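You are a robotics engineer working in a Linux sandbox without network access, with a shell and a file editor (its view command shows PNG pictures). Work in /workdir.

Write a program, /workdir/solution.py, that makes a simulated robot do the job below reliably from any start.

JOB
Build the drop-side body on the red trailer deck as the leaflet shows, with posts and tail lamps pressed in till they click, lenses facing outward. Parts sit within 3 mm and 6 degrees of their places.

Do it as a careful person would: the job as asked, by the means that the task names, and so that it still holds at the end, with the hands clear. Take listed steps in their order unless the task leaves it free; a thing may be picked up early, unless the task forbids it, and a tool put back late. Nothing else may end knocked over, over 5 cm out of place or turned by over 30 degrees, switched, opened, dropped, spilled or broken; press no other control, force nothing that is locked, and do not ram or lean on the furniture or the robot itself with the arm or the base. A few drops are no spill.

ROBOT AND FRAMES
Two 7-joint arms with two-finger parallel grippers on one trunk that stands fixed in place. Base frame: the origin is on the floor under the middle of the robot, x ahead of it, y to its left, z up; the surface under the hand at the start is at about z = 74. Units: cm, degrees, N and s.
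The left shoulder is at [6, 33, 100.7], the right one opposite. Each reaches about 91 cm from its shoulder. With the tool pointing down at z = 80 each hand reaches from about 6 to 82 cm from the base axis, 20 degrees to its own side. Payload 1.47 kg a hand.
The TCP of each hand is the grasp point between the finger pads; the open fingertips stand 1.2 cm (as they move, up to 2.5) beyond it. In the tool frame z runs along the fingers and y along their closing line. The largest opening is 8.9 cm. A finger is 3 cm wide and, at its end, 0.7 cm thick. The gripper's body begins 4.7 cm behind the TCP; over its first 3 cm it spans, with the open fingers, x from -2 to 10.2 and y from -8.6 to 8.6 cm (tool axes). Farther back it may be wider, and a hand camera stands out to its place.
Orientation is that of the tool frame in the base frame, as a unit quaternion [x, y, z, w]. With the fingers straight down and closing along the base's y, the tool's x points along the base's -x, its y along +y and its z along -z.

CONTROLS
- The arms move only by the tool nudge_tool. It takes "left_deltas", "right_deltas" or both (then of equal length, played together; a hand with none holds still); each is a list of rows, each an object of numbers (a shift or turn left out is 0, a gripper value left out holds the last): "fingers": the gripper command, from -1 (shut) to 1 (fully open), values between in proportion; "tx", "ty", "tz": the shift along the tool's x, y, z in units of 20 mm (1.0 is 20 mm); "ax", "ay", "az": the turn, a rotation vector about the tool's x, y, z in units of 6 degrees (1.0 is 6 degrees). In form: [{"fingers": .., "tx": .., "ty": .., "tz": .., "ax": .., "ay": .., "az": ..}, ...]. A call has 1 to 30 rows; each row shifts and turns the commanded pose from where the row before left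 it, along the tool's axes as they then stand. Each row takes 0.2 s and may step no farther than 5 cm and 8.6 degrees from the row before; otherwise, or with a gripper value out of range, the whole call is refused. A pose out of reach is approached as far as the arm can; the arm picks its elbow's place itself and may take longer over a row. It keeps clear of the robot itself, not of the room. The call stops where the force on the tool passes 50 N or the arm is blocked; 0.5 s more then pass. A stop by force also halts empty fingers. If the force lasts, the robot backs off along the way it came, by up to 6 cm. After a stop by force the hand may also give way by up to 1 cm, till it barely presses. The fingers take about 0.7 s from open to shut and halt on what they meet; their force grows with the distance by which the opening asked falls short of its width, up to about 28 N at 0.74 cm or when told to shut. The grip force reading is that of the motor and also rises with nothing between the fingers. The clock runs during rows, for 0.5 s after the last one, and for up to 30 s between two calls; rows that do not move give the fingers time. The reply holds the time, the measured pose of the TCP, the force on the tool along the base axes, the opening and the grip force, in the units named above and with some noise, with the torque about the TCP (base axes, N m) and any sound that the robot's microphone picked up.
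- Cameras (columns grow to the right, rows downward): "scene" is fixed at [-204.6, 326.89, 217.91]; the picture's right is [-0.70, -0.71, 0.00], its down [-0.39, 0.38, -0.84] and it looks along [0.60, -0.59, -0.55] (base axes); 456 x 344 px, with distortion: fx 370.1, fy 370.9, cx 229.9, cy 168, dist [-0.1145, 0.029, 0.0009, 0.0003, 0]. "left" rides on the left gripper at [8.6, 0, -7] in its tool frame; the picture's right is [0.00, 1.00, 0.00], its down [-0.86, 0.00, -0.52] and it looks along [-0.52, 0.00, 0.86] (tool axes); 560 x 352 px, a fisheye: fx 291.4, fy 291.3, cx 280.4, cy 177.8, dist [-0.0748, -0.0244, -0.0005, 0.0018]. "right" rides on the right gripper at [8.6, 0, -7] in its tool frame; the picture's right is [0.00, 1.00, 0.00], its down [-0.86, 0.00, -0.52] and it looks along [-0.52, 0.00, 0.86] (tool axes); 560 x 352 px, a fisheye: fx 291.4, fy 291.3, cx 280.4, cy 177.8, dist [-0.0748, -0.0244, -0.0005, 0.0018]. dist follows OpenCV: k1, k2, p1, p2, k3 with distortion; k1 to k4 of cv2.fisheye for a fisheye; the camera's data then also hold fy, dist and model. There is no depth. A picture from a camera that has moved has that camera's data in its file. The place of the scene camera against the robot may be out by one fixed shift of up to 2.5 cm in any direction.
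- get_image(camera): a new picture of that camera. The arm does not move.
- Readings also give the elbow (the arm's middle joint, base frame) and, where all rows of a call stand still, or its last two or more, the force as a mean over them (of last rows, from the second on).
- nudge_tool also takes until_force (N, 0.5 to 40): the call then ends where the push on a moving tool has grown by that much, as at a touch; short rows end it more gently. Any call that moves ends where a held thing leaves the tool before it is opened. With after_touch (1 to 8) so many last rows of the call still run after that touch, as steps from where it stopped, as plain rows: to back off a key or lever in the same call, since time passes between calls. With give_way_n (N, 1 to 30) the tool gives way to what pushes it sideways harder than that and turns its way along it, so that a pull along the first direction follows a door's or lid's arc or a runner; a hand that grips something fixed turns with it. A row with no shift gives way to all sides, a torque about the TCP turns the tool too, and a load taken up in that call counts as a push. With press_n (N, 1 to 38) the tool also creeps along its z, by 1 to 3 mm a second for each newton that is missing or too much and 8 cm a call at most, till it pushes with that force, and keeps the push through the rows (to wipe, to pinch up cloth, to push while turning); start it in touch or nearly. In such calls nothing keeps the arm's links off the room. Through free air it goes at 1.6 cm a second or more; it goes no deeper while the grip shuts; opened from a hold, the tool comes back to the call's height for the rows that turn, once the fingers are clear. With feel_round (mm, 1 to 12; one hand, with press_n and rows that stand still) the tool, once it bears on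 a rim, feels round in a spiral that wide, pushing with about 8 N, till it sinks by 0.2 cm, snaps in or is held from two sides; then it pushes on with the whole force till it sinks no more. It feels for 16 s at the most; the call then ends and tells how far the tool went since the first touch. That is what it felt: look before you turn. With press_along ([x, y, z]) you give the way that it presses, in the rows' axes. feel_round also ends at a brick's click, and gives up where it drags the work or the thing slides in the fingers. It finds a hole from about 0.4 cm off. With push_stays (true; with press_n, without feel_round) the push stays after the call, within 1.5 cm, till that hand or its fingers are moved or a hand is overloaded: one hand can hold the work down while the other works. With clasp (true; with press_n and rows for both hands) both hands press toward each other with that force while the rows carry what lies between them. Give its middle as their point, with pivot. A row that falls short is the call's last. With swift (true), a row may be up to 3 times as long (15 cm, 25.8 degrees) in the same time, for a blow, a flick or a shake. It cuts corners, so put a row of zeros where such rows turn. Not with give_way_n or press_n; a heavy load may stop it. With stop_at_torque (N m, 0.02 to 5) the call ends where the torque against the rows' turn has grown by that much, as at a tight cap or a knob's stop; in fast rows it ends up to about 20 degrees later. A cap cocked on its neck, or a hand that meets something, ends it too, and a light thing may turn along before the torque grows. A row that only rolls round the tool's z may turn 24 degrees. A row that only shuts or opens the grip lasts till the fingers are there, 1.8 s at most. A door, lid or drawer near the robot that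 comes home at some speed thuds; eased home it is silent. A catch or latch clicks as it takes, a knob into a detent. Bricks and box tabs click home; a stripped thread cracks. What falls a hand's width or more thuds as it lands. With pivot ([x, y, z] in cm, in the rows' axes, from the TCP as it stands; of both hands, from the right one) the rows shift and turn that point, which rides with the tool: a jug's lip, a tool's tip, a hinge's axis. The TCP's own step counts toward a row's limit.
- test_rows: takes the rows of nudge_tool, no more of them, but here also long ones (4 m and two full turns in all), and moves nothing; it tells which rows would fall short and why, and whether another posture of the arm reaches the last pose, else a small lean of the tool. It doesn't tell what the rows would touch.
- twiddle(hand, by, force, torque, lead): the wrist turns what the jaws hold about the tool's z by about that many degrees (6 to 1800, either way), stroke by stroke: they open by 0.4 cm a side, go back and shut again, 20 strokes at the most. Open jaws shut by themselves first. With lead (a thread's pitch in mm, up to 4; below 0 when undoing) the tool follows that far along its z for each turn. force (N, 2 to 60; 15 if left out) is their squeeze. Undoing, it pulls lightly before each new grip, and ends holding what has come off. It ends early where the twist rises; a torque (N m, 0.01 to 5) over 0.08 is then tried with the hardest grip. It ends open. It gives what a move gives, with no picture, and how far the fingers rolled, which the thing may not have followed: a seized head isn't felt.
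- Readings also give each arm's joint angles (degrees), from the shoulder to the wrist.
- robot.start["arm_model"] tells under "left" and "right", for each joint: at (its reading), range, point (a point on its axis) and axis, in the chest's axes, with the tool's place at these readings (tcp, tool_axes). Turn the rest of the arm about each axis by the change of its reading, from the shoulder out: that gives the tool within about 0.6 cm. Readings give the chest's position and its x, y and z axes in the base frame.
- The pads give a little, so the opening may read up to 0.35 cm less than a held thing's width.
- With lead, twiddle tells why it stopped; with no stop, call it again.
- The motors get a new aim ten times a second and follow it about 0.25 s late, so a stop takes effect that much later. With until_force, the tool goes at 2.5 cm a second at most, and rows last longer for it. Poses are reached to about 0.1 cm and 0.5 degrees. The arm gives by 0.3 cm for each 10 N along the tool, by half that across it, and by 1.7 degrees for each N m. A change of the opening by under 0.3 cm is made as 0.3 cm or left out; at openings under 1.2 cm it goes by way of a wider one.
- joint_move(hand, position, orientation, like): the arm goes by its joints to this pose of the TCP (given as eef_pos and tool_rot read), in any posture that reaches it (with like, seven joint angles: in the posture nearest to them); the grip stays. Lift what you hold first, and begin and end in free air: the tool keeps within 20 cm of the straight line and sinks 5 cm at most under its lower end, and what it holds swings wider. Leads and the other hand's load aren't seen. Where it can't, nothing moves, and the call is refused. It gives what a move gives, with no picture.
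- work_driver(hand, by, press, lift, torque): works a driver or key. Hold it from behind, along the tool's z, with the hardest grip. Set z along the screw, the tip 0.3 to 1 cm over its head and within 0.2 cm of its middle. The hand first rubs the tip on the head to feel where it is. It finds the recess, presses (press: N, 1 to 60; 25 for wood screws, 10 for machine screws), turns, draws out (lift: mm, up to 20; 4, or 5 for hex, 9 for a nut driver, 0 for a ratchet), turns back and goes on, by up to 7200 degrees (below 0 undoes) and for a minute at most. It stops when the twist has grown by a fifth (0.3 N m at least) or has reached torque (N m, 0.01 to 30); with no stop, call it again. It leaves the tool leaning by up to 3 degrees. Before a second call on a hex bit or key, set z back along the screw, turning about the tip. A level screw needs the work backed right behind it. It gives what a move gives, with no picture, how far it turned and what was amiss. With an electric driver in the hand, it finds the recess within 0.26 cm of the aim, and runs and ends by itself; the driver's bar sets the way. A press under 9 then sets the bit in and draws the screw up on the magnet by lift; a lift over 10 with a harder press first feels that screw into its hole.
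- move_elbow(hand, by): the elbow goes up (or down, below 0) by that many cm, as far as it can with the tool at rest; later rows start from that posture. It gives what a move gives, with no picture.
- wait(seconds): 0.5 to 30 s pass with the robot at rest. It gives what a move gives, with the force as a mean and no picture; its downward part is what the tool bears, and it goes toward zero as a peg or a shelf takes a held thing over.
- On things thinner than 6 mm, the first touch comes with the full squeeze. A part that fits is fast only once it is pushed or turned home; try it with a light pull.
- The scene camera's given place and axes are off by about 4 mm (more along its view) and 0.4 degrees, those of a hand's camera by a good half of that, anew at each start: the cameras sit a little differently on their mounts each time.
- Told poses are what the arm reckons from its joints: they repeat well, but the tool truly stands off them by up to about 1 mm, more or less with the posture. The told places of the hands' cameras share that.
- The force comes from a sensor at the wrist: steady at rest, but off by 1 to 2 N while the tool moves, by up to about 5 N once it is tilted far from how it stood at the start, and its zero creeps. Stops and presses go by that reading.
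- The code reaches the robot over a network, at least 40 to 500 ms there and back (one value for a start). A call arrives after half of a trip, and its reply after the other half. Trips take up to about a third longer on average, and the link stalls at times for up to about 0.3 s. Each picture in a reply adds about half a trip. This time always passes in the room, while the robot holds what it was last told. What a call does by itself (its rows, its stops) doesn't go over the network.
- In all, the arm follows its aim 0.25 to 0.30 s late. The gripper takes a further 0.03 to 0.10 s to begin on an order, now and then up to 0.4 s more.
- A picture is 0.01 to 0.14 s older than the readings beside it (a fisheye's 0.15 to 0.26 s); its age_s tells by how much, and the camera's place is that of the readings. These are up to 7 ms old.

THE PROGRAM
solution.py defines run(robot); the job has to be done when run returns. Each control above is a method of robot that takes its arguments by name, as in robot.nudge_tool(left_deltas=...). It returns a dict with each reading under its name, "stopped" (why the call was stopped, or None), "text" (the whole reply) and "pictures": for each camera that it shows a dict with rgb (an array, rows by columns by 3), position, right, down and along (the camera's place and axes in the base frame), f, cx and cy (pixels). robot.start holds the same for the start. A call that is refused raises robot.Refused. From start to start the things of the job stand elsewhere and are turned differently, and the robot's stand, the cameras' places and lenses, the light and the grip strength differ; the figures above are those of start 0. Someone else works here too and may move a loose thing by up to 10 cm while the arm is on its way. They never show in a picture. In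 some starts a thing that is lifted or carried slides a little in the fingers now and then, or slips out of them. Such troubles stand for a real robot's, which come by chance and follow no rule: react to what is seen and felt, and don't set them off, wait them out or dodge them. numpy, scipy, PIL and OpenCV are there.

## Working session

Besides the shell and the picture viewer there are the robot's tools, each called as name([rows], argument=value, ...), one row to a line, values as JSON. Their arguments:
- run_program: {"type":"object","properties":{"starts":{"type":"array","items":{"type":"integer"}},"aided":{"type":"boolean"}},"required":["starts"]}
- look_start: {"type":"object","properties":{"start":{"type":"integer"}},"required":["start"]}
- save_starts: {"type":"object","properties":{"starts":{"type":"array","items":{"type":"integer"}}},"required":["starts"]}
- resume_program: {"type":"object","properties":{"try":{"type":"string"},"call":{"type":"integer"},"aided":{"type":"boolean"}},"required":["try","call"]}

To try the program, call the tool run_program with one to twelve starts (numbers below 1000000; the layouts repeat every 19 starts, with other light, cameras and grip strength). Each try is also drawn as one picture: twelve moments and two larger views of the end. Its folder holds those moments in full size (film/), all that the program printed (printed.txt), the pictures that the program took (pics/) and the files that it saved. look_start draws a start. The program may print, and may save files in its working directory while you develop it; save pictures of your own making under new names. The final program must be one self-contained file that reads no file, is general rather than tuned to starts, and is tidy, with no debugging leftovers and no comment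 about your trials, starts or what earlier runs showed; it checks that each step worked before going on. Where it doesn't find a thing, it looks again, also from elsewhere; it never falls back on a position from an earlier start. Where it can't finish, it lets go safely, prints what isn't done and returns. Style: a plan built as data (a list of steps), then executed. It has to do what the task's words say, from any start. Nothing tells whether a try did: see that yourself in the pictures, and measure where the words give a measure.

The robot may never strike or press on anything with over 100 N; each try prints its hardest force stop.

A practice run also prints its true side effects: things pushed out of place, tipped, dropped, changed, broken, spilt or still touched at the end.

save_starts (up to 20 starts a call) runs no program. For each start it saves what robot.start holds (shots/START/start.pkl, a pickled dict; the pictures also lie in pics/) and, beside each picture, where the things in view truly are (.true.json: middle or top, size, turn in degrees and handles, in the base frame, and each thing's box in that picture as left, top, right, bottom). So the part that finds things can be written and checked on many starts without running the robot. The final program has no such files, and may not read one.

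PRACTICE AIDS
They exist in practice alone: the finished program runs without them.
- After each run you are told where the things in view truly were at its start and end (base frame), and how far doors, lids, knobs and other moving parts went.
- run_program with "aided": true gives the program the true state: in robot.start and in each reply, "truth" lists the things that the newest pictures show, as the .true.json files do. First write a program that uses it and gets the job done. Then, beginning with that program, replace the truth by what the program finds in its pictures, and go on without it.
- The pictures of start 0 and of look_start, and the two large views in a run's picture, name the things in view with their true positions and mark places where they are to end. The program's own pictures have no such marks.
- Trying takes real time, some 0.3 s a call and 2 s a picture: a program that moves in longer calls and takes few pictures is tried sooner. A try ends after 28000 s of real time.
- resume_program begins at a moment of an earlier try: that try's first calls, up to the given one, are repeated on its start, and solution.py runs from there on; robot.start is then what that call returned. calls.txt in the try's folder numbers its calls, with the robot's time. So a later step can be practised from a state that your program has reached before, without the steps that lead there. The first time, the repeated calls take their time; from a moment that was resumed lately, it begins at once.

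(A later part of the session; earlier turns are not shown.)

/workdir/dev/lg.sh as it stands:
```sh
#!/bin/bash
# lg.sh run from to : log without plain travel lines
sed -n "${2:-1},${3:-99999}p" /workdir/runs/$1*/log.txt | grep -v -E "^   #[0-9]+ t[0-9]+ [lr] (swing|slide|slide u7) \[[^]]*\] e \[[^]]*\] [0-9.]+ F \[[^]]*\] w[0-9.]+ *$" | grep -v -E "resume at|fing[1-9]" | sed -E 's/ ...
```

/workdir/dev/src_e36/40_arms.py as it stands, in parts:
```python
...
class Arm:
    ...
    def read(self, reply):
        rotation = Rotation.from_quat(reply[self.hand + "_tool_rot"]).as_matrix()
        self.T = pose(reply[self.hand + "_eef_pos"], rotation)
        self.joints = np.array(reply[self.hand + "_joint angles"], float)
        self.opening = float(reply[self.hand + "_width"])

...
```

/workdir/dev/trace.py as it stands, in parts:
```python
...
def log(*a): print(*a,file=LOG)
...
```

```bash
cd /workdir && dev/lg.sh 043_start110 | sed -n '/^TAKE tailgate/,/^TAKE headboard/p' | cut -c1-190
```

```text
TAKE tailgate left lean 15 at [75.19 26.01 74.61] real 699
 #303 look l 058
 fit panel comb [-0.15 -0.02 -0.02 -0.00 -0.01 0.15] 0.72 370
 fit tailgate [-0.02 0.02 -0.00 0.33 0.01 -0.05] 0.79 81
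 #305 l fing0.0 [73.75 21.69 80.13] e [-0.05 -0.08 0.04] 0.2 F [-0. 0. 1.] w0.59 
 #306 l slide u9 [73.75 21.75 83.17] e [-0.05 -0.02 0.08] 0.2 F [-0. 0. 0.] w0.59 
SEAT tailgate left lean 15 at [63.41 4.69 78.59] real 705
 #310 look l 059
 fit deck [0.08 0.06 -0.04 -0.00 0.02 0.08] 0.80 786
 fit load [-0.00 -0.00 0.01 -0.00 -0.03 -0.01] 0.00 0
 #312 l slide u5 [61.50 8.81 88.94] e [0.00 -0.00 5.44] 0.4 F [0. 0. 0.] w0.59 UF 
 #313 l slide p8 [61.30 8.67 83.94] e [-0.20 -0.14 -5.00] 0.9 F [ 0. -1. 2.] w0.59 it sank and bears again, or is held from two sides 
 inserted True [-0.20 -0.14 -0.16]
 #316 look l 060
 fit deck [0.03 -0.02 -0.02 -0.01 0.03 0.00] 0.85 740
 fit tailgate [0.01 -0.01 0.02 0.04 -0.04 -0.07] 0.69 4
 TROUBLE the tailgate is not in its place
 FIND AGAIN tailgate
 #319 look l 061
 #321 look l 062
 #323 look l 063
 FOUND [63.45 4.67 81.33] up [0.00 0.03 1.00] Thing truth None
INSPECT
 #327 look r 064
 fit deck [-0.29 -0.03 -0.04 -0.01 -0.01 0.04] 0.90 672
 fit side panel [0.00 0.01 0.01 -0.07 -0.00 0.07] 0.95 74
 inspect side panel 0.95 74 [0.00 0.01 0.01 -0.07 -0.00 0.07]
 fit side panel [-0.00 0.02 -0.01 1.09 -0.05 0.18] 0.86 64
 inspect side panel 0.86 64 [0.00 0.06 -0.01 1.09 -0.05 0.18]
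 fit side panel [0.00 -0.07 0.01 0.12 0.03 0.01] 1.00 32
 inspect side panel 1.00 32 [-0.00 -0.07 0.01 0.12 0.03 0.01]
 fit side panel [-0.02 0.00 -0.01 0.76 -0.13 0.30] 0.86 46
 inspect side panel 0.86 46 [-0.02 0.03 -0.01 0.76 -0.13 0.30]
 fit toolbox [0.03 -0.09 -0.02 0.06 0.05 -0.06] 0.95 27
 inspect toolbox 0.95 27 [0.03 -0.09 -0.02 0.06 0.05 -0.06]
 #331 look r 065
 fit deck [0.04 0.00 -0.02 0.00 0.01 -0.05] 0.91 561
 fit fire extinguisher [0.01 -0.02 0.00 0.04 0.01 -0.00] 0.77 4
 inspect fire extinguisher 0.77 4 [0.01 -0.02 0.00 0.04 0.01 -0.00]
 #335 look r 066
 fit deck [-0.04 0.04 -0.02 0.00 0.02 0.00] 0.89 709
 fit fire extinguisher [0.07 -0.09 0.01 0.12 0.09 0.00] 1.00 8
 inspect fire extinguisher 1.00 8 [0.06 -0.08 0.01 0.12 0.09 0.00]
TAKE tailgate left lean 2 at [63.10 4.66 78.94] real 751
 #339 look l 067
 fit deck [0.11 -0.04 -0.01 0.03 -0.06 0.02] 0.79 866
 fit tailgate [0.07 -0.03 -0.00 -0.00 0.01 0.70] 0.36 45
 TROUBLE the tailgate was not in its place
 FIND AGAIN tailgate
 #342 look l 068
 #344 look l 069
 #346 look l 070
 search 0.50 0.47 0.46 [63.4 4.7 81.2]
 #348 look l 071
 #350 look l 072
 search 0.54 0.51 0.51 [63.3 5.1 81. ]
 #352 look l 073
 FOUND [63.26 5.14 80.97] up [0.02 0.02 1.00] NoneType truth None
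INSPECT
 #355 look r 074
 fit deck [-0.11 0.03 0.03 0.03 0.00 0.09] 0.90 676
 fit side panel [0.01 0.01 0.01 -0.01 0.00 -0.02] 0.97 73
 inspect side panel 0.97 73 [0.01 0.01 0.01 -0.01 0.00 -0.02]
 fit side panel [0.00 0.08 0.00 1.09 -0.01 0.04] 0.87 65
 inspect side panel 0.87 65 [0.00 0.12 0.00 1.09 -0.01 0.04]
 fit side panel [0.00 -0.08 0.01 0.13 0.03 0.05] 0.99 31
 inspect side panel 0.99 31 [-0.00 -0.07 0.01 0.13 0.03 0.05]
 fit side panel [0.02 0.03 0.00 0.62 -0.06 0.31] 0.83 46
 inspect side panel 0.83 46 [0.02 0.06 0.00 0.62 -0.06 0.31]
 fit toolbox [0.00 -0.06 -0.00 0.05 0.03 -0.08] 0.84 34
 inspect toolbox 0.84 34 [0.00 -0.06 -0.00 0.05 0.03 -0.08]
 #359 look r 075
 fit deck [0.01 0.05 -0.00 0.00 0.00 -0.09] 0.87 526
 fit fire extinguisher [-0.00 0.00 -0.00 -0.00 -0.00 0.00] 0.46 4
 inspect fire extinguisher 0.46 4 [-0.00 0.00 -0.00 -0.00 -0.00 0.00]
 #363 look r 076
 fit deck [0.04 -0.02 -0.01 -0.00 0.01 0.03] 0.92 681
 fit fire extinguisher [0.07 -0.09 0.01 0.11 0.10 0.00] 0.95 8
 inspect fire extinguisher 0.95 8 [0.06 -0.08 0.01 0.11 0.10 0.00]
TAKE tailgate left lean 1 at [63.20 5.15 78.67] real 829
 #367 look l 077
 fit tailgate [0.30 -0.17 -0.00 0.00 -0.00 -0.19] 0.41 80
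 TROUBLE the tailgate was not where it had been
 FIND AGAIN tailgate
 #370 look l 078
 #372 look l 079
 #374 look l 080
 FOUND [63.35 4.82 81.06] up [0.00 0.03 1.00] Thing truth None
INSPECT
 #377 look r 081
 fit deck [-0.07 -0.02 -0.01 0.00 -0.00 0.12] 0.90 672
 fit side panel [0.00 0.02 0.01 -0.03 0.00 -0.02] 0.95 73
 inspect side panel 0.95 73 [0.00 0.02 0.01 -0.03 0.00 -0.02]
 fit side panel [0.00 0.05 -0.00 1.09 -0.01 0.01] 0.87 65
 inspect side panel 0.87 65 [0.00 0.10 -0.00 1.09 -0.01 0.01]
 fit side panel [0.00 -0.07 0.01 0.12 0.03 0.16] 0.99 31
 inspect side panel 0.99 31 [-0.00 -0.07 0.01 0.12 0.03 0.16]
 fit side panel [0.01 0.02 -0.01 0.83 -0.07 0.20] 0.85 47
 inspect side panel 0.85 47 [0.01 0.05 -0.01 0.83 -0.07 0.20]
 fit toolbox [0.01 -0.06 -0.01 0.01 0.08 0.06] 0.82 34
 inspect toolbox 0.82 34 [0.01 -0.06 -0.01 0.01 0.08 0.06]
 #381 look r 082
 fit deck [0.04 0.02 -0.00 0.00 -0.00 -0.16] 0.88 528
 fit fire extinguisher [-0.00 0.00 -0.00 -0.00 -0.00 0.00] 0.37 4
 inspect fire extinguisher 0.37 4 [-0.00 0.00 -0.00 -0.00 -0.00 0.00]
 #385 look r 083
 fit deck [0.04 0.00 -0.00 -0.00 0.01 0.00] 0.90 714
 fit fire extinguisher [0.06 -0.07 0.01 0.12 0.10 0.00] 1.00 8
 inspect fire extinguisher 1.00 8 [0.06 -0.06 0.01 0.12 0.10 0.00]
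TAKE tailgate left lean 2 at [63.30 4.76 78.75] real 859
 #389 look l 084
 fit deck [0.06 -0.08 -0.03 0.04 -0.03 -0.03] 0.80 963
 fit tailgate [0.05 0.05 -0.00 -0.01 0.00 -0.27] 0.20 29
 TROUBLE the tailgate was not in its place
 FIND AGAIN tailgate
 #392 look l 085
 #394 look l 086
 #396 look l 087
 FOUND [63.41 4.76 81.23] up [0.01 0.03 1.00] Thing truth None
INSPECT
 #399 look r 088
 fit deck [-0.13 0.04 0.03 0.02 0.00 0.09] 0.90 673
 fit side panel [-0.00 0.01 0.01 -0.02 0.00 0.01] 0.96 72
 inspect side panel 0.96 72 [-0.00 0.01 0.01 -0.02 0.00 0.01]
 fit side panel [-0.00 0.06 -0.00 1.09 -0.05 0.23] 0.87 65
 inspect side panel 0.87 65 [0.00 0.10 -0.00 1.09 -0.05 0.23]
 fit side panel [0.00 -0.07 0.01 0.11 0.03 0.19] 1.00 32
 inspect side panel 1.00 32 [-0.00 -0.06 0.01 0.11 0.03 0.19]
 fit side panel [0.01 0.02 -0.00 0.66 -0.06 0.30] 0.84 48
 inspect side panel 0.84 48 [0.02 0.04 -0.00 0.66 -0.06 0.30]
 fit toolbox [0.01 -0.08 -0.00 -0.03 0.08 -0.28] 0.85 33
 inspect toolbox 0.85 33 [0.01 -0.08 -0.00 -0.03 0.08 -0.28]
 #403 look r 089
 fit deck [0.04 0.05 0.00 -0.00 -0.00 -0.04] 0.87 519
 fit fire extinguisher [0.03 0.02 0.00 -0.01 -0.00 -0.00] 0.59 5
 inspect fire extinguisher 0.59 5 [0.03 0.02 0.00 -0.01 -0.00 -0.00]
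 #407 look r 090
 fit deck [0.06 0.03 -0.00 0.00 0.00 -0.03] 0.88 707
 fit fire extinguisher [0.05 -0.08 0.01 0.14 0.10 -0.00] 0.98 8
 inspect fire extinguisher 0.98 8 [0.04 -0.08 0.01 0.14 0.10 -0.00]
TAKE tailgate left lean 2 at [63.30 4.85 78.97] real 888
 #411 look l 091
 fit deck [0.08 -0.09 -0.00 0.03 -0.02 -0.04] 0.79 850
 fit tailgate [-0.00 -0.04 0.00 -0.06 0.00 0.87] 0.34 46
 TROUBLE the tailgate was not in its place
 FIND AGAIN tailgate
 #414 look l 092
 #416 look l 093
 #418 look l 094
 FOUND [63.42 4.68 81.25] up [0.00 0.03 1.00] Thing truth None
INSPECT
 #421 look r 095
 fit deck [-0.17 0.03 0.00 0.00 0.00 0.05] 0.90 679
 fit side panel [-0.00 0.01 0.01 -0.02 -0.00 0.09] 0.96 73
 inspect side panel 0.96 73 [-0.00 0.01 0.01 -0.02 -0.00 0.09]
 fit side panel [0.00 0.06 -0.00 1.05 -0.00 0.01] 0.87 66
 inspect side panel 0.87 66 [0.00 0.10 0.00 1.05 -0.00 0.01]
 fit side panel [0.00 -0.06 0.01 0.09 0.03 0.13] 1.00 32
 inspect side panel 1.00 32 [-0.00 -0.05 0.01 0.09 0.03 0.13]
 fit side panel [-0.01 0.02 -0.00 0.60 -0.14 0.41] 0.84 48
 inspect side panel 0.84 48 [0.00 0.04 -0.00 0.60 -0.14 0.41]
 fit toolbox [0.01 -0.08 -0.01 -0.00 0.08 -0.22] 0.78 34
 inspect toolbox 0.78 34 [0.01 -0.08 -0.01 -0.00 0.08 -0.22]
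 #425 look r 096
 fit deck [0.05 0.04 0.01 -0.00 -0.00 -0.00] 0.88 526
 fit fire extinguisher [0.01 0.00 -0.00 -0.01 0.02 0.00] 0.36 4
 inspect fire extinguisher 0.36 4 [0.01 0.00 -0.00 -0.01 0.02 0.00]
 #429 look r 097
 fit deck [0.04 0.01 0.00 -0.00 0.00 0.00] 0.89 712
 fit fire extinguisher [0.05 -0.10 0.01 0.09 0.10 -0.00] 0.99 8
 inspect fire extinguisher 0.99 8 [0.05 -0.09 0.01 0.09 0.10 -0.00]
TAKE tailgate left lean 2 at [63.27 4.74 78.96] real 917
 #433 look l 098
 fit deck [0.17 -0.06 0.05 -0.02 0.09 -0.09] 0.77 852
 fit tailgate [0.03 -0.14 0.00 -0.14 0.01 -0.43] 0.56 53
 #435 l fing0.0 [64.56 2.36 84.13] e [-0.19 -0.22 -0.07] 0.4 F [-4. -2. 1.] w0.59 
 #436 l slide u9 [64.72 2.58 91.21] e [-0.03 0.00 0.01] 0.2 F [-0. -0. 0.] w0.56 
SEAT tailgate left lean 0 at [63.29 4.75 78.46] real 929
 #438 look l 099
 fit deck [-0.03 -0.10 0.02 -0.01 0.06 -0.02] 0.76 759
 fit load [-0.00 -0.01 0.33 -0.04 -0.43 0.04] 0.00 0
 #440 look r 100
 fit deck [-0.11 0.07 -0.06 0.06 0.02 0.07] 0.89 499
 fit tailgate [0.05 -0.03 0.07 0.28 0.71 -0.09] 0.80 92
 REFUSED right it found no way there; nothing moved
 SIDE [-0.05 0.09 -0.10] 0.8 
 #445 l slide u5 [64.46 2.30 84.11] e [-0.06 0.03 0.66] 0.2 F [-0. 0. 1.] w0.56 UF 
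 inserted True [-0.06 0.03 0.06]
 #448 look l 101
 fit deck [0.08 0.10 -0.00 0.00 0.02 0.10] 0.80 852
 fit tailgate [0.00 0.00 -0.01 -1.29 0.06 -0.08] 0.83 52
 misfit 0.01 1.3
INSPECT
 #451 look r 102
 fit deck [-0.27 0.03 -0.03 -0.02 -0.01 0.08] 0.91 672
 fit side panel [0.01 0.02 0.01 -0.04 0.01 0.06] 0.96 72
 inspect side panel 0.96 72 [0.00 0.02 0.01 -0.04 0.01 0.06]
 fit side panel [0.00 0.03 -0.01 1.14 -0.04 0.16] 0.88 65
 inspect side panel 0.88 65 [0.00 0.07 -0.01 1.14 -0.04 0.16]
 fit side panel [0.00 -0.06 0.01 0.10 0.03 0.14] 1.00 31
 inspect side panel 1.00 31 [-0.00 -0.05 0.01 0.10 0.03 0.14]
 fit side panel [-0.03 0.01 -0.01 0.76 -0.12 0.21] 0.85 48
 inspect side panel 0.85 48 [-0.02 0.04 -0.01 0.76 -0.12 0.21]
 #455 look l 103
 fit deck [0.26 0.01 -0.01 0.00 -0.00 -0.14] 0.80 785
 fit tailgate [0.01 0.07 0.01 -0.12 -0.00 0.00] 0.88 71
 inspect tailgate 0.88 71 [0.01 0.06 0.01 -0.12 -0.00 0.00]
 fit toolbox [-0.18 -0.08 0.03 -0.06 -0.06 -0.06] 0.75 44
 inspect toolbox 0.75 44 [-0.18 -0.08 0.03 -0.06 -0.06 -0.06]
 #460 look r 104
 fit deck [-0.21 -0.13 -0.02 0.00 0.01 0.07] 0.90 565
 fit fire extinguisher [0.01 -0.01 -0.00 0.02 0.02 0.00] 1.00 4
 inspect fire extinguisher 1.00 4 [0.01 -0.01 -0.00 0.02 0.02 0.00]
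 #464 look r 105
 fit deck [-0.00 0.05 -0.01 0.00 0.00 0.01] 0.91 689
 fit fire extinguisher [0.07 -0.06 0.01 0.08 0.12 -0.00] 0.95 9
 inspect fire extinguisher 0.95 9 [0.06 -0.06 0.01 0.08 0.12 -0.00]
DRAG panel comb left lean 0 at [68.29 27.39 73.79] real 966
 #469 look l 106
 fit panel comb [0.21 0.05 0.01 0.00 -0.00 -0.10] 0.68 236
 #471 l fing0.0 [64.20 35.34 77.87] e [-0.04 -0.00 0.17] 0.3 F [-2. 0. 4.] w1.52 
 #472 l slide u12 [62.42 35.34 77.85] e [0.18 -0.00 0.15] 0.5 F [ 3. -0. 3.] w1.52 
TAKE headboard left lean 0 at [76.59 25.09 74.60] real 978
```

```bash
cd /workdir/dev && OMP_NUM_THREADS=1 python y18.py 043_start110 1.5 2 060:tailgate 061 062 063 067:tailgate 098:tailgate; cat y18.py | head -30
```

```text
from lib2 import *
KINDS={k.name:k for k in (DECK,COMB,POST_BLOCK,BOW_RACK,POLE_REST,LEAFLET,TOOLBOX,LAMP,EXTINGUISHER,LAMP_BLOCK,POST,BOW,POLE,SIDE_PANEL,TAILGATE,HEADBOARD)}
# y18.py run zoom cols id:kind ...
run=glob.glob('/workdir/runs/'+sys.argv[1]+'*')[0]; ims=[]
for a in sys.argv[4:]:
    i,*ks=a.split(':'); v=ldv(f'{run}/v_{int(i):03d}.pkl'); marks=[]
    for k in ks:
        T=min([(T,n) for n,T,p in v.things if k in n],key=lambda e:np.linalg.norm(carry(e[0],KINDS[e[1]].shape.centre)-v.tool[:3,3])+(50 if e[1]!=k and any(n==k for n,_,_ in v.things) else 0))
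        o=Solids.join([TABLE,v.fingers]+[KINDS[n].shape.solids.at(t) for n,t,p in v.things if t is not T[0]]); marks+=edge_marks(v,KINDS[T[1]].shape,T[0],o)
    ims.append(show(v,(40,0,520,352),float(sys.argv[2]),marks=marks))
tile(ims,int(sys.argv[3]))
```

View /workdir/v/a.png

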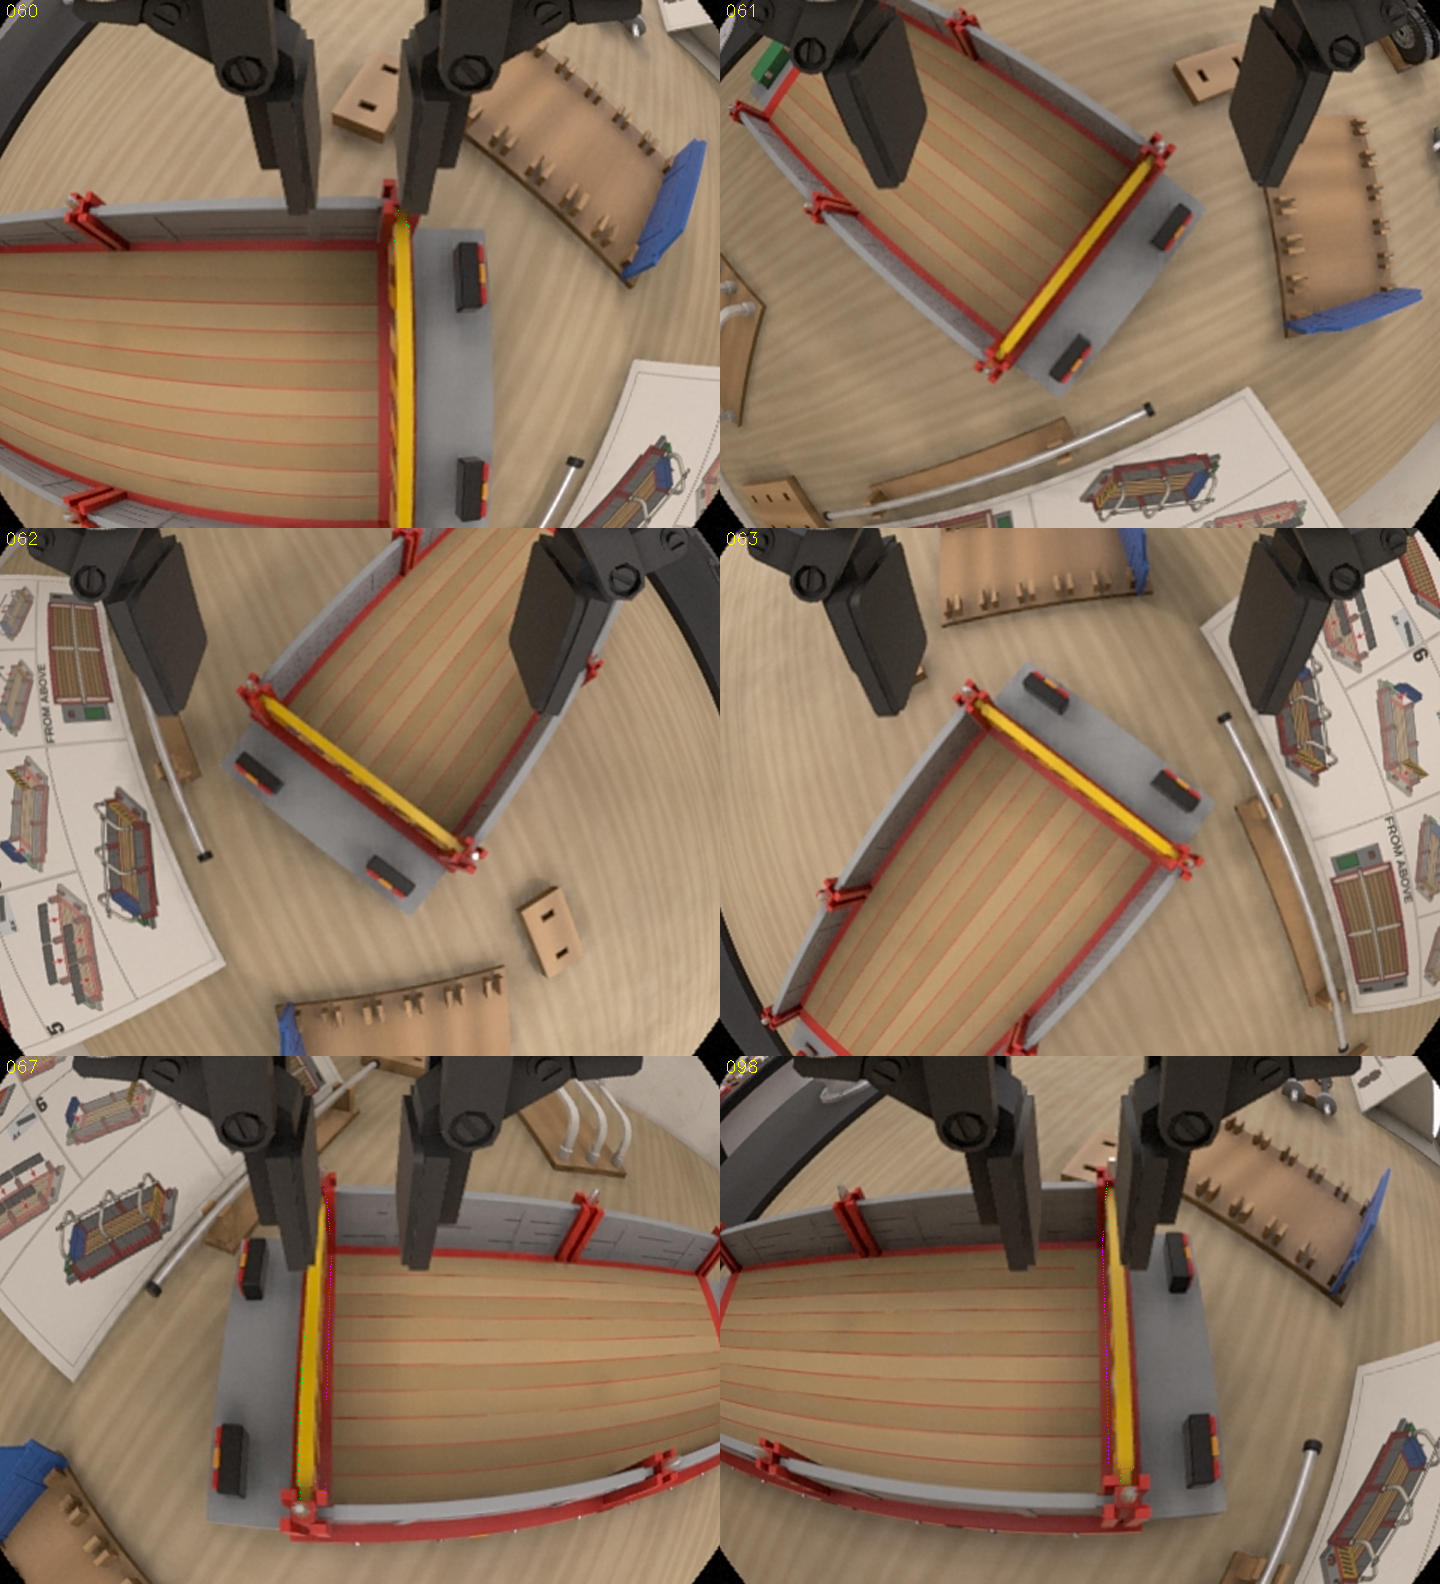

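```bash
cd /workdir && cat src/30_vision.py; cat dev/lib2.py | head -60
```

```text
# ---------------------------------------------------------------- pictures

# For each colour: its log(R/G) and log(B/G), their spreads, and its least and greatest brightness
# against the table's.
PALETTE = {
    WOOD: (0.19, -0.29, 0.07, 0.10, 0.25, 3.0),
    BROWN: (0.36, -0.38, 0.10, 0.13, 0.15, 3.0),
    RED: (1.25, -0.08, 0.35, 0.17, 0.20, 3.0),
    AMBER: (0.50, -1.50, 0.17, 0.55, 0.55, 3.0),
    YELLOW: (0.22, -1.50, 0.11, 0.55, 0.45, 3.0),
    GREEN: (-0.75, -0.50, 0.30, 0.16, 0.20, 3.0),
    BLUE: (-0.50, 0.58, 0.22, 0.22, 0.20, 3.0),
    GREY: (-0.01, 0.00, 0.06, 0.07, 0.33, 3.0),
    WHITE: (0.02, -0.04, 0.05, 0.07, 0.65, 9.0),
    STEEL: (0.08, -0.07, 0.05, 0.06, 0.45, 9.0),
    BLACK: (0.10, -0.05, 0.25, 0.18, 0.00, 0.40),
}
TABLE_TINT = np.array([1.21, 1.0, 0.75])


def camera_pose(picture):
    axes = np.array([picture["right"], picture["down"], picture["along"]]).T
    return pose(picture["position"], Rotation.from_matrix(axes).as_matrix())


def white_balance(rgb):
    """The gains that give the wooden table, which fills most of the picture, its usual tint."""
    sample = rgb[5:200, 100:460].reshape(-1, 3) + 1.0
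    a, b = np.log(sample[:, 0] / sample[:, 1]), np.log(sample[:, 2] / sample[:, 1])
    wood = (np.abs(a - 0.19) < 0.17) & (np.abs(b + 0.29) < 0.17) & (sample[:, 1] > 50)
    return TABLE_TINT / np.exp([np.median(a[wood]), 0, np.median(b[wood])]) if wood.sum() > 3000 else np.ones(3)


def tint_error(seen, expected):
    """How far a tint is off; being still more vivid than a vivid colour hardly counts."""
    error = seen - expected
    return np.where(error * expected > 0, 0.3 * error, error) if abs(expected) > 0.55 else error


class View:
    """One picture of a hand camera, with the pose of the tool from which it was taken."""

    def __init__(self, hand, picture, tool, mount, balance, opening=8.9):
        self.hand, self.tool, self.mount, self.opening = hand, tool, mount, opening
        self.focal = np.array([picture["f"], picture["fy"]])
        self.centre = np.array([picture["cx"], picture["cy"]])
        self.dist = np.asarray(picture["dist"], float)
        self.image = (picture["rgb"] * balance).astype(np.float32)

    @property
    def camera(self):
        return self.tool @ self.mount

    @property
    def eye(self):
        return self.camera[:3, 3]

    @cached_property
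    def fingers(self):
        return Solids.of(finger_pieces(self.opening)).at(self.tool)

    @cached_property
    def coarse_rays(self):
        height, width = self.image.shape[:2]
        return self.rays(np.stack(np.meshgrid(np.arange(2, width, 4), np.arange(2, height, 4)), axis=-1))

    def render(self, solids):
        """Maps of the range and the colour that these solids and the hand's own fingers would show."""
        ranges, colours, _ = Solids.join([solids, self.fingers]).cast(self.eye, self.coarse_rays.reshape(-1, 3))
        return [cv2.resize(values.reshape(self.coarse_rays.shape[:2]).astype(np.float32), self.image.shape[1::-1],
                           interpolation=cv2.INTER_NEAREST) for values in (ranges, colours)]

    def shows(self, point):
        ray = point - self.eye
        return self.pixels(point)[1] and self.fingers.cast(self.eye, unit(ray)[None])[0][0] > np.linalg.norm(ray)

    def _stretch(self, angle):
        return 1 + np.polyval(np.r_[self.dist[::-1], 0], angle * angle)

    def pixels(self, points):
        """Where points of the base frame lie in the picture, and whether they lie well inside it."""
        local = carry(inverse(self.camera), points)
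        radius = np.hypot(local[..., 0], local[..., 1]) + 1e-9
        angle = np.arctan2(radius, local[..., 2])
        pixels = self.centre + self.focal * local[..., :2] * (angle * self._stretch(angle) / radius)[..., None]
        height, width = self.image.shape[:2]
        inside = (angle < 1.03) & (pixels > 4).all(axis=-1) & (pixels < (width - 5, height - 5)).all(axis=-1)
        return pixels, inside

    def rays(self, pixels):
        """The unit directions, in the base frame, in which these pixels look."""
        flat = (pixels - self.centre) / self.focal
        bent = np.linalg.norm(flat, axis=-1) + 1e-9
        angle = bent.copy()
        for _ in range(10):
            angle = bent / self._stretch(angle)
        local = np.concatenate([flat * (np.sin(angle) / bent)[..., None], np.cos(angle)[..., None]], axis=-1)
        return local @ self.camera[:3, :3].T

    def likeness(self, colour):
        """A map of how well each pixel agrees with a colour, from 0 to 1."""
        return self._likenesses[colour] / np.float32(255)

    @cached_property
    def _likenesses(self):
        smooth = cv2.GaussianBlur(self.image, (0, 0), 0.9)
        logs = np.log(smooth + 6)
        a, b = logs[..., 0] - logs[..., 1], logs[..., 2] - logs[..., 1]
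        value = smooth.max(axis=2)
        wood = (np.abs(a - 0.19) < 0.1) & (np.abs(b + 0.29) < 0.12) & (value > 45)
        level = float(np.median(value[wood])) if wood.sum() > 2000 else 120.0
        grain = (2.0 / (smooth.mean(axis=2) + 6)) ** 2
        maps = np.empty((ANY + 1,) + a.shape, np.float32)
        for colour, (a0, b0, sa, sb, darkest, brightest) in PALETTE.items():
            off = tint_error(a, a0) ** 2 / (sa * sa + grain) + tint_error(b, b0) ** 2 / (sb * sb + grain)
            lit = np.clip((value / level - darkest) / 0.1 + 1, 0, 1)
            lit *= np.clip((brightest - value / level) / 0.15 + 1, 0, 1)
            maps[colour] = lit / (1 + (off / 4) ** 2)
        maps[HOLE] = np.clip((0.75 - value / level) / 0.3, 0, 1)
        maps[STEEL] = maps[[STEEL, GREY, WHITE]].max(axis=0)
        maps[ANY] = 0.6
        return np.rint(255 * maps).astype(np.uint8)

    def shades(self, pixels):
        """The logarithm of the brightness at a table of pixels."""
        return np.log(cv2.remap(self.image.sum(axis=2), pixels.astype(np.float32), None, cv2.INTER_LINEAR) + 20)

    def agreement(self, colours, pixels):
        """How well these pixels agree with these colours, from 0 to 1."""
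        height, width = self.image.shape[:2]
        column = np.clip(np.rint(pixels[..., 0]).astype(int), 0, width - 1)
        row = np.clip(np.rint(pixels[..., 1]).astype(int), 0, height - 1)
        return self._likenesses[colours, row, column] / 255


@dataclass
class Edges:
    """The points of a model's edges that a view should show, with the colours on their two sides."""
    points: np.ndarray
    ways: np.ndarray
    before: np.ndarray
    after: np.ndarray
    weights: np.ndarray


def expected_edges(view, shape, T, others):
    """The edges of a shape at pose T that the view shows clear of other edges."""
    eye, focal = view.eye, view.focal[0]
    points, ways = carry(T, shape.edge_points), shape.edge_ways @ T[:3, :3].T
    on_axis = shape.edge_radii > 0
    middles, axes, radii = points[on_axis], ways[on_axis], shape.edge_radii[on_axis, None]
    aside = np.cross(middles - eye, axes)
    sine = np.minimum(radii / np.linalg.norm(aside, axis=1, keepdims=True), 1)
    middles, aside = middles + radii * sine * np.cross(unit(aside), axes), unit(aside) * radii * np.sqrt(1 - sine ** 2)
    order = np.r_[np.nonzero(~on_axis)[0], np.tile(np.nonzero(on_axis)[0], 2)]
    points, ways = np.vstack([points[~on_axis], middles + aside, middles - aside]), ways[order]
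    steps, sharp = shape.edge_steps[order], shape.edge_radii[order] == 0
    ranges = np.linalg.norm(points - eye, axis=1)
    rays = (points - eye) / ranges[:, None]
    across = np.cross(rays, ways)
    length = focal * steps * np.linalg.norm(across, axis=1) / ranges
    stride = np.maximum(1, (3.0 / (length + 1e-6)).astype(int))
    keep = view.pixels(points)[1] & (np.arange(len(points)) // 4 % stride == 0) & (stride < 12)
    scene = Solids.join([shape.solids.at(T), others])
    keep[keep] = scene.cast(eye, rays[keep])[0] > ranges[keep] - 0.08
    points, ways, rays, across = points[keep], ways[keep], rays[keep], unit(across[keep])
    sides = [scene.cast(eye, unit(rays + offset / focal * across))[1:] for offset in (-2.6, -0.4, 0.4, 2.6)]
    (c0, n0), (c1, n1), (c2, n2), (c3, n3) = sides
    flat = ((n0 * n1).sum(axis=1) > 0.9) & ((n2 * n3).sum(axis=1) > 0.9)
    crease = sharp[keep] & (c1 == c2) & ((n1 * n2).sum(axis=1) < 0.5) & flat & ~np.isin(c1, (BLACK, HOLE, STEEL, ANY))
    alike = np.isin(c1, (BLACK, HOLE)) & np.isin(c2, (BLACK, HOLE))
    good = (c0 == c1) & (c2 == c3) & ((c1 != c2) | crease) & ~alike
    weights = np.minimum(length * stride, 5.0)[keep] / 5.0 * np.where(crease, 0.4, 1.0)
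    back = inverse(T)
    return Edges(carry(back, points[good]), ways[good] @ T[:3, :3], c1[good], c2[good], weights[good])


def match_edges(view, edges, T, reach):
    """Looks across each expected edge for the real one, up to reach pixels off.

    Returns the rays to the edges found, and how much each is to be trusted (0 to 1).
    """
    points, ways = carry(T, edges.points), edges.ways @ T[:3, :3].T
    pixels = view.pixels(points)[0]
    along = unit(view.pixels(points + 0.01 * ways)[0] - pixels)
    across = np.c_[-along[:, 1], along[:, 0]]
    steps = np.arange(-2 * int(reach) - 6, 2 * int(reach) + 7) / 2
    line = (pixels[:, None] + steps[None, :, None] * across[:, None]).astype(np.float32)
    profile = sum(cv2.remap(view.image, line + (offset * along[:, None]).astype(np.float32), None,
                            cv2.INTER_LINEAR, borderMode=cv2.BORDER_REPLICATE) for offset in (-1.5, 0, 1.5)) / 3
    jump = (profile[:, 8:-4] + profile[:, 9:-3] - profile[:, 4:-8] - profile[:, 3:-9]) / 2
    level = (profile[:, 8:-4] + profile[:, 4:-8]).mean(axis=2) / 2 + 25
    shade = jump.mean(axis=2, keepdims=True)
    strength = np.sqrt(shade[..., 0] ** 2 + ((jump - shade) ** 2).sum(axis=2)) / level
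    fits = ((0.15 + view.agreement(edges.before[:, None], line[:, 1:-11]))
            * (0.15 + view.agreement(edges.after[:, None], line[:, 11:-1]))) / 1.3
    peak = np.zeros(strength.shape, bool)
    peak[:, 1:-1] = (strength[:, 1:-1] >= strength[:, :-2]) & (strength[:, 1:-1] > strength[:, 2:])
    worth = peak * fits * np.clip((strength - 0.05) / 0.2, 0, 1)
    best = (worth * np.exp(-0.7 * (steps[6:-6] / reach) ** 2)).argmax(axis=1)
    rows = np.arange(len(best))
    window = profile[rows[:, None], best[:, None] + np.arange(1, 12)]
    low, high = window[:, :2].mean(axis=1), window[:, -2:].mean(axis=1)
    share = np.einsum("nkc,nc->nk", window[:, 1:-1] - low[:, None], high - low)
    share /= ((high - low) ** 2).sum(axis=1)[:, None] + 1e-6
    offset = steps[6:-6][best] + np.clip(0.5 * (0.5 - share).sum(axis=1), -1, 1)
    return view.rays(pixels + offset[:, None] * across), np.sqrt(worth[rows, best])


def edge_errors(view, edges, T, rays):
    """The misfit of each edge in pixels, and its gradient for a shift of the edge's point."""
    points = carry(T, edges.points)
    offsets = points - view.eye
    slope = unit(np.cross(rays, edges.ways @ T[:3, :3].T)) * view.focal[0]
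    slope /= np.linalg.norm(offsets, axis=1)[:, None]
    return (slope * offsets).sum(axis=1), slope, points


def twist_slopes(frame, slope, points):
    """The gradient of the misfits for a twist of the points in the given frame."""
    slope, arm = slope @ frame[:3, :3], carry(inverse(frame), points)
    return np.c_[slope, np.radians(np.cross(arm, slope))]


@dataclass
class Fit:
    """A pose of a shape, and how well the pictures bear it out."""
    T: np.ndarray
    support: float = 0.0  # the share of the expected edges that were found in place
    amount: float = 0.0   # how much edge was expected
    merit: float = 0.0    # how well edges and colours agree together

    def good(self, support=0.45, amount=6.0):
        return self.support >= support and self.amount >= amount

    def doubted(self, factor):
        return replace(self, merit=factor * self.merit)


def fit_shape(shape, guess, freedom, sights, reaches=(6, 3, 2), pivot=None):
    """Refines the pose of a shape from its edges.

    sights lists (view, other solids).  freedom gives the spread of the guess along and about the
    axes of pivot, a frame that rides with the shape.
    """
    pivot = np.eye(4) if pivot is None else pivot
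    freedom, state = np.maximum(np.asarray(freedom, float), 1e-4), np.zeros(6)
    T, found, amount = guess, 0.0, 0.0
    for reach in reaches:
        matched = []
        for view, others in sights:
            edges = expected_edges(view, shape, T, others)
            if len(edges.points):
                matched.append((view, edges) + match_edges(view, edges, T, reach))
        for scale in (0.5 * reach, 0.35 * reach, 0.25 * reach):
            normal, pull, found, amount = np.diag(freedom ** -2), -state / freedom ** 2, 0.0, 0.0
            for view, edges, rays, trust in matched:
                error, slope, points = edge_errors(view, edges, T, rays)
                slopes = twist_slopes(T @ pivot, slope, points)
                weight = edges.weights * trust / (1 + (error / scale) ** 2) ** 2
                normal += slopes.T @ (slopes * weight[:, None])
                pull -= slopes.T @ (weight * error)
                found += float(edges.weights @ (np.minimum(1.5 * trust, 1) * (np.abs(error) < 1.2)))
                amount += float(edges.weights.sum())
            state = state + np.linalg.solve(normal, pull)
            T = guess @ pivot @ twist(state) @ inverse(pivot)
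    return Fit(T, found / max(amount, 1e-6), amount)
import glob,pickle,sys,time,json
sys.path.insert(0,'/workdir/dev')
import und
from und import load,save,grid
for _f in sorted(glob.glob('/workdir/src/*.py')): exec(compile(open(_f).read(),_f,'exec'))
np.set_printoptions(precision=2,suppress=True,linewidth=190)
def ldv(f):
    v=View.__new__(View); d=load(f); d={k:x for k,x in d.items() if k not in('fingers','clear','likeness')}; v.__dict__.update(d); v.image=v.image.astype(np.float32); return v
CAL=load('/workdir/dev/cal19b.pkl')
def views_of(s):
    d=glob.glob(f'/workdir/runs/01[12]_start{s}')[0]; vs=[ldv(f) for f in sorted(glob.glob(d+'/v_*.pkl'))]
    for v in vs: v.mount=CAL[s][1][v.hand]
    return vs
def tt(n,s):
    out=[]
    for c in('left','right','scene'):
        for t in json.load(open(f'/workdir/shots/{s}/pics/000_{c}.true.json'))['things']:
            if t['name']==n and not any(np.allclose(t['centre'],o['centre']) for o in out): out.append(t)
    return out
def show(v,box=None,s=2,g=.75,marks=None):
    im=(255*np.clip(v.image/255,0,1)**g).astype(np.uint8)
    im=cv2.resize(im,None,fx=s,fy=s,interpolation=cv2.INTER_CUBIC)
    for pts,c in marks or []:
        px,ins=v.pixels(pts)
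        for p in px[ins]:
            x,y=np.rint((p+.5)*s-.5).astype(int); im[y:y+1+(s>=2),x:x+1+(s>=2)]=c
    if box is not None:
        if len(box)==3:
            c=v.pixels(np.array(box[0],float))[0]; x=int(np.clip(c[0]-box[1]/2,0,560-box[1])); y=int(np.clip(c[1]-box[2]/2,0,352-box[2])); box=(x,y,x+box[1],y+box[2])
        im=im[int(box[1]*s):int(box[1]*s)+int((box[3]-box[1])*s),int(box[0]*s):int(box[0]*s)+int((box[2]-box[0])*s)]
    im=np.ascontiguousarray(im[::-1,::-1]); cv2.putText(im,str(getattr(v,'name','')),(5,16),0,0.55,(255,255,0),1); return im
def edge_marks(view,shape,T,others):
    e=expected_edges(view,shape,T,others)
    if not len(e.points): return []
    rays,trust=match_edges(view,e,T,2); err=edge_errors(view,e,T,rays)[0]; ok=(trust>.3)&(abs(err)<1.2); P=carry(T,e.points)
    return [(P[ok],(0,255,0)),(P[~ok],(255,0,255))]
def tile(ims,cols,out='/workdir/v/a.png'):
    h=max(i.shape[0] for i in ims); w=max(i.shape[1] for i in ims); M=np.zeros(((len(ims)+cols-1)//cols*h,cols*w,3),np.uint8)
    for k,i in enumerate(ims): M[k//cols*h:k//cols*h+i.shape[0],k%cols*w:k%cols*w+i.shape[1]]=i
    save(out,M)
def rect(view,F,ur,vr,ppc,gamma=1.0):
    a=np.arange(ur[0],ur[1],1/ppc); b=np.arange(vr[0],vr[1],1/ppc)
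    P=F[:3,3]+a[None,:,None]*F[:3,0]+b[:,None,None]*F[:3,1]
    m=view.pixels(P)[0].astype(np.float32)
    im=cv2.remap(view.image,m,None,cv2.INTER_CUBIC); im=(255*np.clip(im/255,0,1)**gamma).astype(np.uint8)
    return grid(im,ur,vr,ppc)
def edge_table(shape,sights,minn=8):
    """sights: (view, T, others)"""
    rows={}
    for v,T,o in sights:
        e=expected_edges(v,shape,T,o)
        if not len(e.points): continue
        r,tr=match_edges(v,e,T,3); err,sl,_=edge_errors(v,e,T,r); sl=sl@T[:3,:3]
        for p,w,r,s,t in zip(e.points,e.ways,err,sl,tr):
            if t<.3 or abs(r)>3: continue
            a=int(np.argmax(abs(w))); k=(a,)+tuple(np.round(np.delete(p,a),2)); rows.setdefault(k,[]).append(np.r_[np.delete(s,a),r])
    for k in sorted(rows):
        A=np.array(rows[k])
        if len(A)<minn: continue
        d=-np.linalg.solve(A[:,:2].T@A[:,:2]+np.eye(2)*50,A[:,:2].T@A[:,2]); print('xyz'[k[0]],np.array(k[1:]),len(A),'->',np.array(k[1:])+d)
```

```bash
cd /workdir && for f in runs/03[6-9]_start*/log.txt runs/04*_start*/log.txt; do grep -H -B3 -E "TROUBLE the .* (does not sit right|is not in its place)" $f | grep -E "fit (side|tail|head|roof|ridge|tool|fire)|misfit|TROUBLE|look" | sed -E 's/runs\/(0[0-9]+_start[0-9]+)\/log.txt./\1/' | awk '{r=$1; $1=""; printf "%s", $0} /TROUBLE/{print "  <-" r}' | sed -E 's/  +/ /g; s/TROUBLE the//'; done
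```

```text
 fit ridge pole [0.16 -0.20 -0.02 0.00 -0.06 0.29] 0.77 131 misfit 0.17 0.3  ridge pole does not sit right <-039_start88
 fit ridge pole [4.79 0.14 0.00 0.00 -0.22 -0.18] 0.63 135 misfit 4.79 0.3  ridge pole does not sit right <-041_start87
 fit side panel [0.00 0.18 0.01 1.13 -0.02 0.12] 0.50 53 misfit 0.18 1.1  side panel does not sit right <-042_start106
 fit side panel [0.00 0.18 -0.01 4.28 -0.02 -0.28] 0.82 70 misfit 0.18 4.3  side panel does not sit right <-043_start109
 #316 look l 060 fit tailgate [0.01 -0.01 0.02 0.04 -0.04 -0.07] 0.69 4  tailgate is not in its place <-043_start110
 fit side panel [-0.01 0.33 -0.01 0.56 0.07 1.17] 0.71 64 misfit 0.33 1.3  side panel does not sit right <-043_start112
 #432 look l 083 fit tailgate [0.00 0.14 0.02 -0.28 0.17 -1.54] 0.17 46  tailgate is not in its place <-043_start112
 fit ridge pole [-0.19 0.04 -0.02 -0.00 -0.10 0.29] 0.83 132 misfit 0.19 0.3  ridge pole does not sit right <-043_start112
```

```bash
cd /workdir && python - <<'E'
import glob,re,collections,numpy as np
d=collections.defaultdict(list)
for f in glob.glob('runs/03[6-9]_start*/log.txt')+glob.glob('runs/04*_start*/log.txt'):
    L=open(f).read().split('\n')
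    for i,l in enumerate(L):
        if l.startswith('  misfit'):
            m=re.match(r'  fit (.*) \[.*\] ([\d.]+) (\d+)',L[i-1])
            if m: d[m[1]].append((float(m[2]),int(m[3]),float(l.split()[1]),float(l.split()[2])))
np.set_printoptions(precision=2,suppress=True,linewidth=150)
for k,v in d.items():
    v=np.array(v); print(k,len(v),'sup',np.percentile(v[:,0],[0,5,50]),'amt',np.percentile(v[:,1],[0,5,50]),'off',np.percentile(v[:,2],[50,95,100]),'ang',np.percentile(v[:,3],[50,95,100]))
E
```

```text
fire extinguisher 49 sup [0.66 0.72 0.85] amt [10.  10.8 23. ] off [0.06 0.12 0.12] ang [0.2  0.46 0.6 ]
toolbox 50 sup [0.81 0.85 0.91] amt [40.   43.45 57.  ] off [0.13 0.24 0.29] ang [0.6 1.  1.2]
side panel 198 sup [0.44 0.64 0.81] amt [21. 49. 81.] off [0.05 0.1  0.33] ang [1.1 1.6 4.3]
tailgate 48 sup [0.38 0.58 0.86] amt [31.  36.  57.5] off [0.05 0.1  0.13] ang [0.4 1.2 1.3]
headboard 48 sup [0.64 0.7  0.84] amt [29.   54.35 84.  ] off [0.06 0.12 0.14] ang [1.  1.4 1.5]
roof bow 148 sup [0.69 0.84 0.96] amt [15. 50. 94.] off [0.11 0.2  0.23] ang [0.5 0.9 1.1]
ridge pole 104 sup [0.59 0.63 0.74] amt [123. 125. 131.] off [0.05 0.19 4.79] ang [0.2 0.5 0.8]
tail lamp 1 sup [0.92 0.92 0.92] amt [51. 51. 51.] off [0.12 0.12 0.12] ang [1.8 1.8 1.8]
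```

```bash
cd /workdir && dev/lg.sh 043_start112 | sed -n '/^TAKE tailgate/,/^TAKE headboard/p' | grep -v -E "inspect|^ fit (side|tool|fire)" | cut -c1-170 | head -70; dev/lg.sh 041_start87 | grep -B22 -A3 "TROUBLE the ridge" | cut -c1-170
```

```text
TAKE tailgate left lean 15 at [76.50 20.96 74.66] real 987
 #412 look l 081
 fit panel comb [-0.00 0.03 -0.03 0.00 -0.02 -0.04] 0.76 357
 fit tailgate [-0.00 0.02 -0.00 0.12 -0.01 -0.04] 1.00 51
 #414 l fing0.0 [76.00 25.39 80.21] e [0.03 0.01 0.08] 0.1 F [ 1. -1. 1.] w0.59 
 #415 l slide u9 [75.99 25.43 83.21] e [0.02 0.05 0.08] 0.1 F [ 1. -1. -1.] w0.59 
SEAT tailgate left lean 15 at [29.11 -22.65 78.43] real 995
 #419 look l 082
 fit deck [-0.05 -0.08 0.05 -0.00 -0.05 -0.06] 0.76 762
 fit load [-0.01 -0.00 0.03 0.01 0.30 -0.04] 0.00 0
 #421 l slide u5 [29.34 -18.18 88.05] e [0.04 0.12 4.57] 0.3 F [ 1. 0. -0.] w0.59 UF 
 #422 l slide p8 [29.27 -18.02 86.82] e [-0.03 0.28 -1.23] 1.5 F [ 2. -2. 0.] w0.59 it sank and bears again, or is held from two sides 
 #423 l slide u5 [29.27 -18.03 86.82] e [0.00 -0.01 3.34] 0.0 F [ 2. -1. 0.] w0.59 UF 
 #424 l slide p8 [29.25 -18.08 86.16] e [-0.02 -0.06 -0.66] 1.7 F [ 2. -2. 7.] w0.62 
 #425 l slide u5 [29.23 -18.08 86.14] e [-0.02 0.00 2.66] 0.6 F [ 2. -1. -0.] w0.59 UF 
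 #426 l slide p8 [29.16 -18.00 85.74] e [-0.09 0.08 -0.41] 1.6 F [ 9. -11. 2.] w0.62 
 #427 l slide u5 [29.19 -18.01 85.73] e [0.03 -0.01 2.25] 0.6 F [ 2. -2. -0.] w0.59 UF 
 #428 l slide p8 [29.15 -17.99 85.56] e [-0.01 0.01 -0.17] 1.2 F [ 1. -0. 1.] w0.59 it sank and bears again, or is held from two sides 
 inserted False [-0.15 0.31 1.48]
 #429 l slide u9 [29.17 -17.99 85.83] e [0.02 0.00 -5.25] 0.3 F [1. 0. 3.] w0.59 UF 
 STUCK
 #432 look l 083
 fit deck [-0.01 0.16 -0.03 -0.00 0.00 -0.39] 0.70 828
 fit tailgate [0.00 0.14 0.02 -0.28 0.17 -1.54] 0.17 46
 TROUBLE the tailgate is not in its place
 FIND AGAIN tailgate
 #437 look r 084
 #441 look r 085
 #443 look r 086
 FOUND [28.85 -22.58 81.02] up [-0.00 0.00 1.00] Thing truth None
INSPECT
 #445 look r 087
 fit deck [-0.03 0.06 0.01 -0.00 -0.02 0.15] 0.80 634
 #447 look r 088
 fit deck [0.02 0.08 -0.01 0.01 -0.01 0.09] 0.81 639
 #449 look r 089
 fit deck [-0.11 -0.12 -0.01 0.01 0.00 -0.12] 0.76 703
 #451 look r 090
 fit deck [0.13 0.08 0.00 0.01 0.02 0.22] 0.76 785
 #453 look r 091
 fit deck [-0.06 -0.01 0.01 0.00 0.01 -0.35] 0.68 718
 FIND AGAIN side panel
 #455 look r 092
 #457 look r 093
 #459 look r 094
 search 0.96 0.96 0.82 [ 50.8 -23.6 78.8]
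 #461 look r 095
 #463 look r 096
 search 0.84 0.83 0.75 [ 50.8 -23.6 78.7]
 FOUND [50.78 -23.59 78.81] up [-0.00 1.00 -0.00] NoneType truth None
INSPECT
 #465 look r 097
 fit deck [-0.10 -0.07 -0.06 -0.03 0.03 0.23] 0.89 580
 #467 look r 098
 fit deck [0.12 -0.00 0.01 0.00 0.00 -0.02] 0.92 424
TAKE side panel left lean 0 at [52.99 -22.97 78.81] real 1133
 #472 look l 099
 #474 l fing0.0 [49.88 -20.02 80.97] e [0.01 0.03 0.07] 0.2 F [ 0. -1. -0.] w4.64 
 #475 l slide u9 [49.83 -20.04 83.94] e [-0.04 0.01 0.04] 0.2 F [ 0. -1. -0.] w4.64 
OFFER side panel left lean 44 at [51.14 1.82 82.68] real 1143
 #479 look l 100
 fit load [-0.01 0.01 -0.01 -0.00 -0.14 0.07] 0.00 0
TAKE side panel right lean 46 at [51.14 1.82 82.68] real 1149
 #482 look r 101
 #484 r fing0.0 [52.58 -2.25 86.40] e [-0.04 -0.01 -0.03] 0.3 F [-1. 1. 1.] w0.55 
SEAT side panel right lean 0 at [53.40 -16.02 78.45] real 1159
 #491 look r 102
 fit deck [0.02 0.03 0.04 -0.02 -0.01 -0.03] 0.87 589
 fit load [-0.00 -0.00 0.05 -0.00 0.10 -0.01] 0.00 0
 #494 look l 103
 fit pole rest [0.42 0.11 -0.00 -0.00 0.00 -0.06] 0.61 223
 fit ridge pole [-0.02 -0.04 -0.00 0.00 0.05 -0.01] 0.68 128
 misfit 0.02 0.1
 #681 look l 048
 fit pole rest [-0.08 -0.10 -0.00 0.00 -0.00 0.19] 0.60 168
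 fit ridge pole [-0.00 0.08 -0.00 -0.00 -0.11 -0.26] 0.98 102
 #683 l fing0.0 [74.58 7.89 78.82] e [0.07 -0.05 -0.09] 0.3 F [ 1. 1. -2.] w0.75 
 #684 l slide u9 [74.51 7.94 81.85] e [0.00 0.00 -0.06] 0.1 F [ 1. 1. -2.] w0.75 
SEAT ridge pole left lean 0 at [58.77 -1.54 91.08] real 1218
 #688 look l 049
 fit deck [0.01 0.01 -0.00 -0.00 -0.00 -0.11] 0.74 790
 fit load [-0.01 0.00 -0.01 0.00 0.23 -0.00] 0.00 0
 #690 look r 050
 fit deck [-0.03 0.07 0.02 -0.10 0.11 0.06] 0.77 634
 fit ridge pole [4.68 0.00 0.06 -0.00 1.64 0.02] 0.76 129
 SIDE [-4.76 -0.08 -0.42] 1.7 
 #693 l slide u5 [57.43 6.33 92.62] e [0.06 -0.09 0.45] 0.1 F [ 2. 1. -2.] w0.75 UF 
 inserted True [0.06 -0.09 -0.15]
 #698 look l 051
 fit deck [0.00 -0.07 0.00 0.00 0.02 0.18] 0.76 922
 fit ridge pole [4.79 0.14 0.00 0.00 -0.22 -0.18] 0.63 135
 misfit 4.79 0.3
 TROUBLE the ridge pole does not sit right
TAKE ridge pole left lean 20 at [59.78 -6.29 91.08] real 1253
 #701 look l 052
 fit deck [-0.04 0.06 -0.01 0.03 -0.02 -0.08] 0.78 840
```

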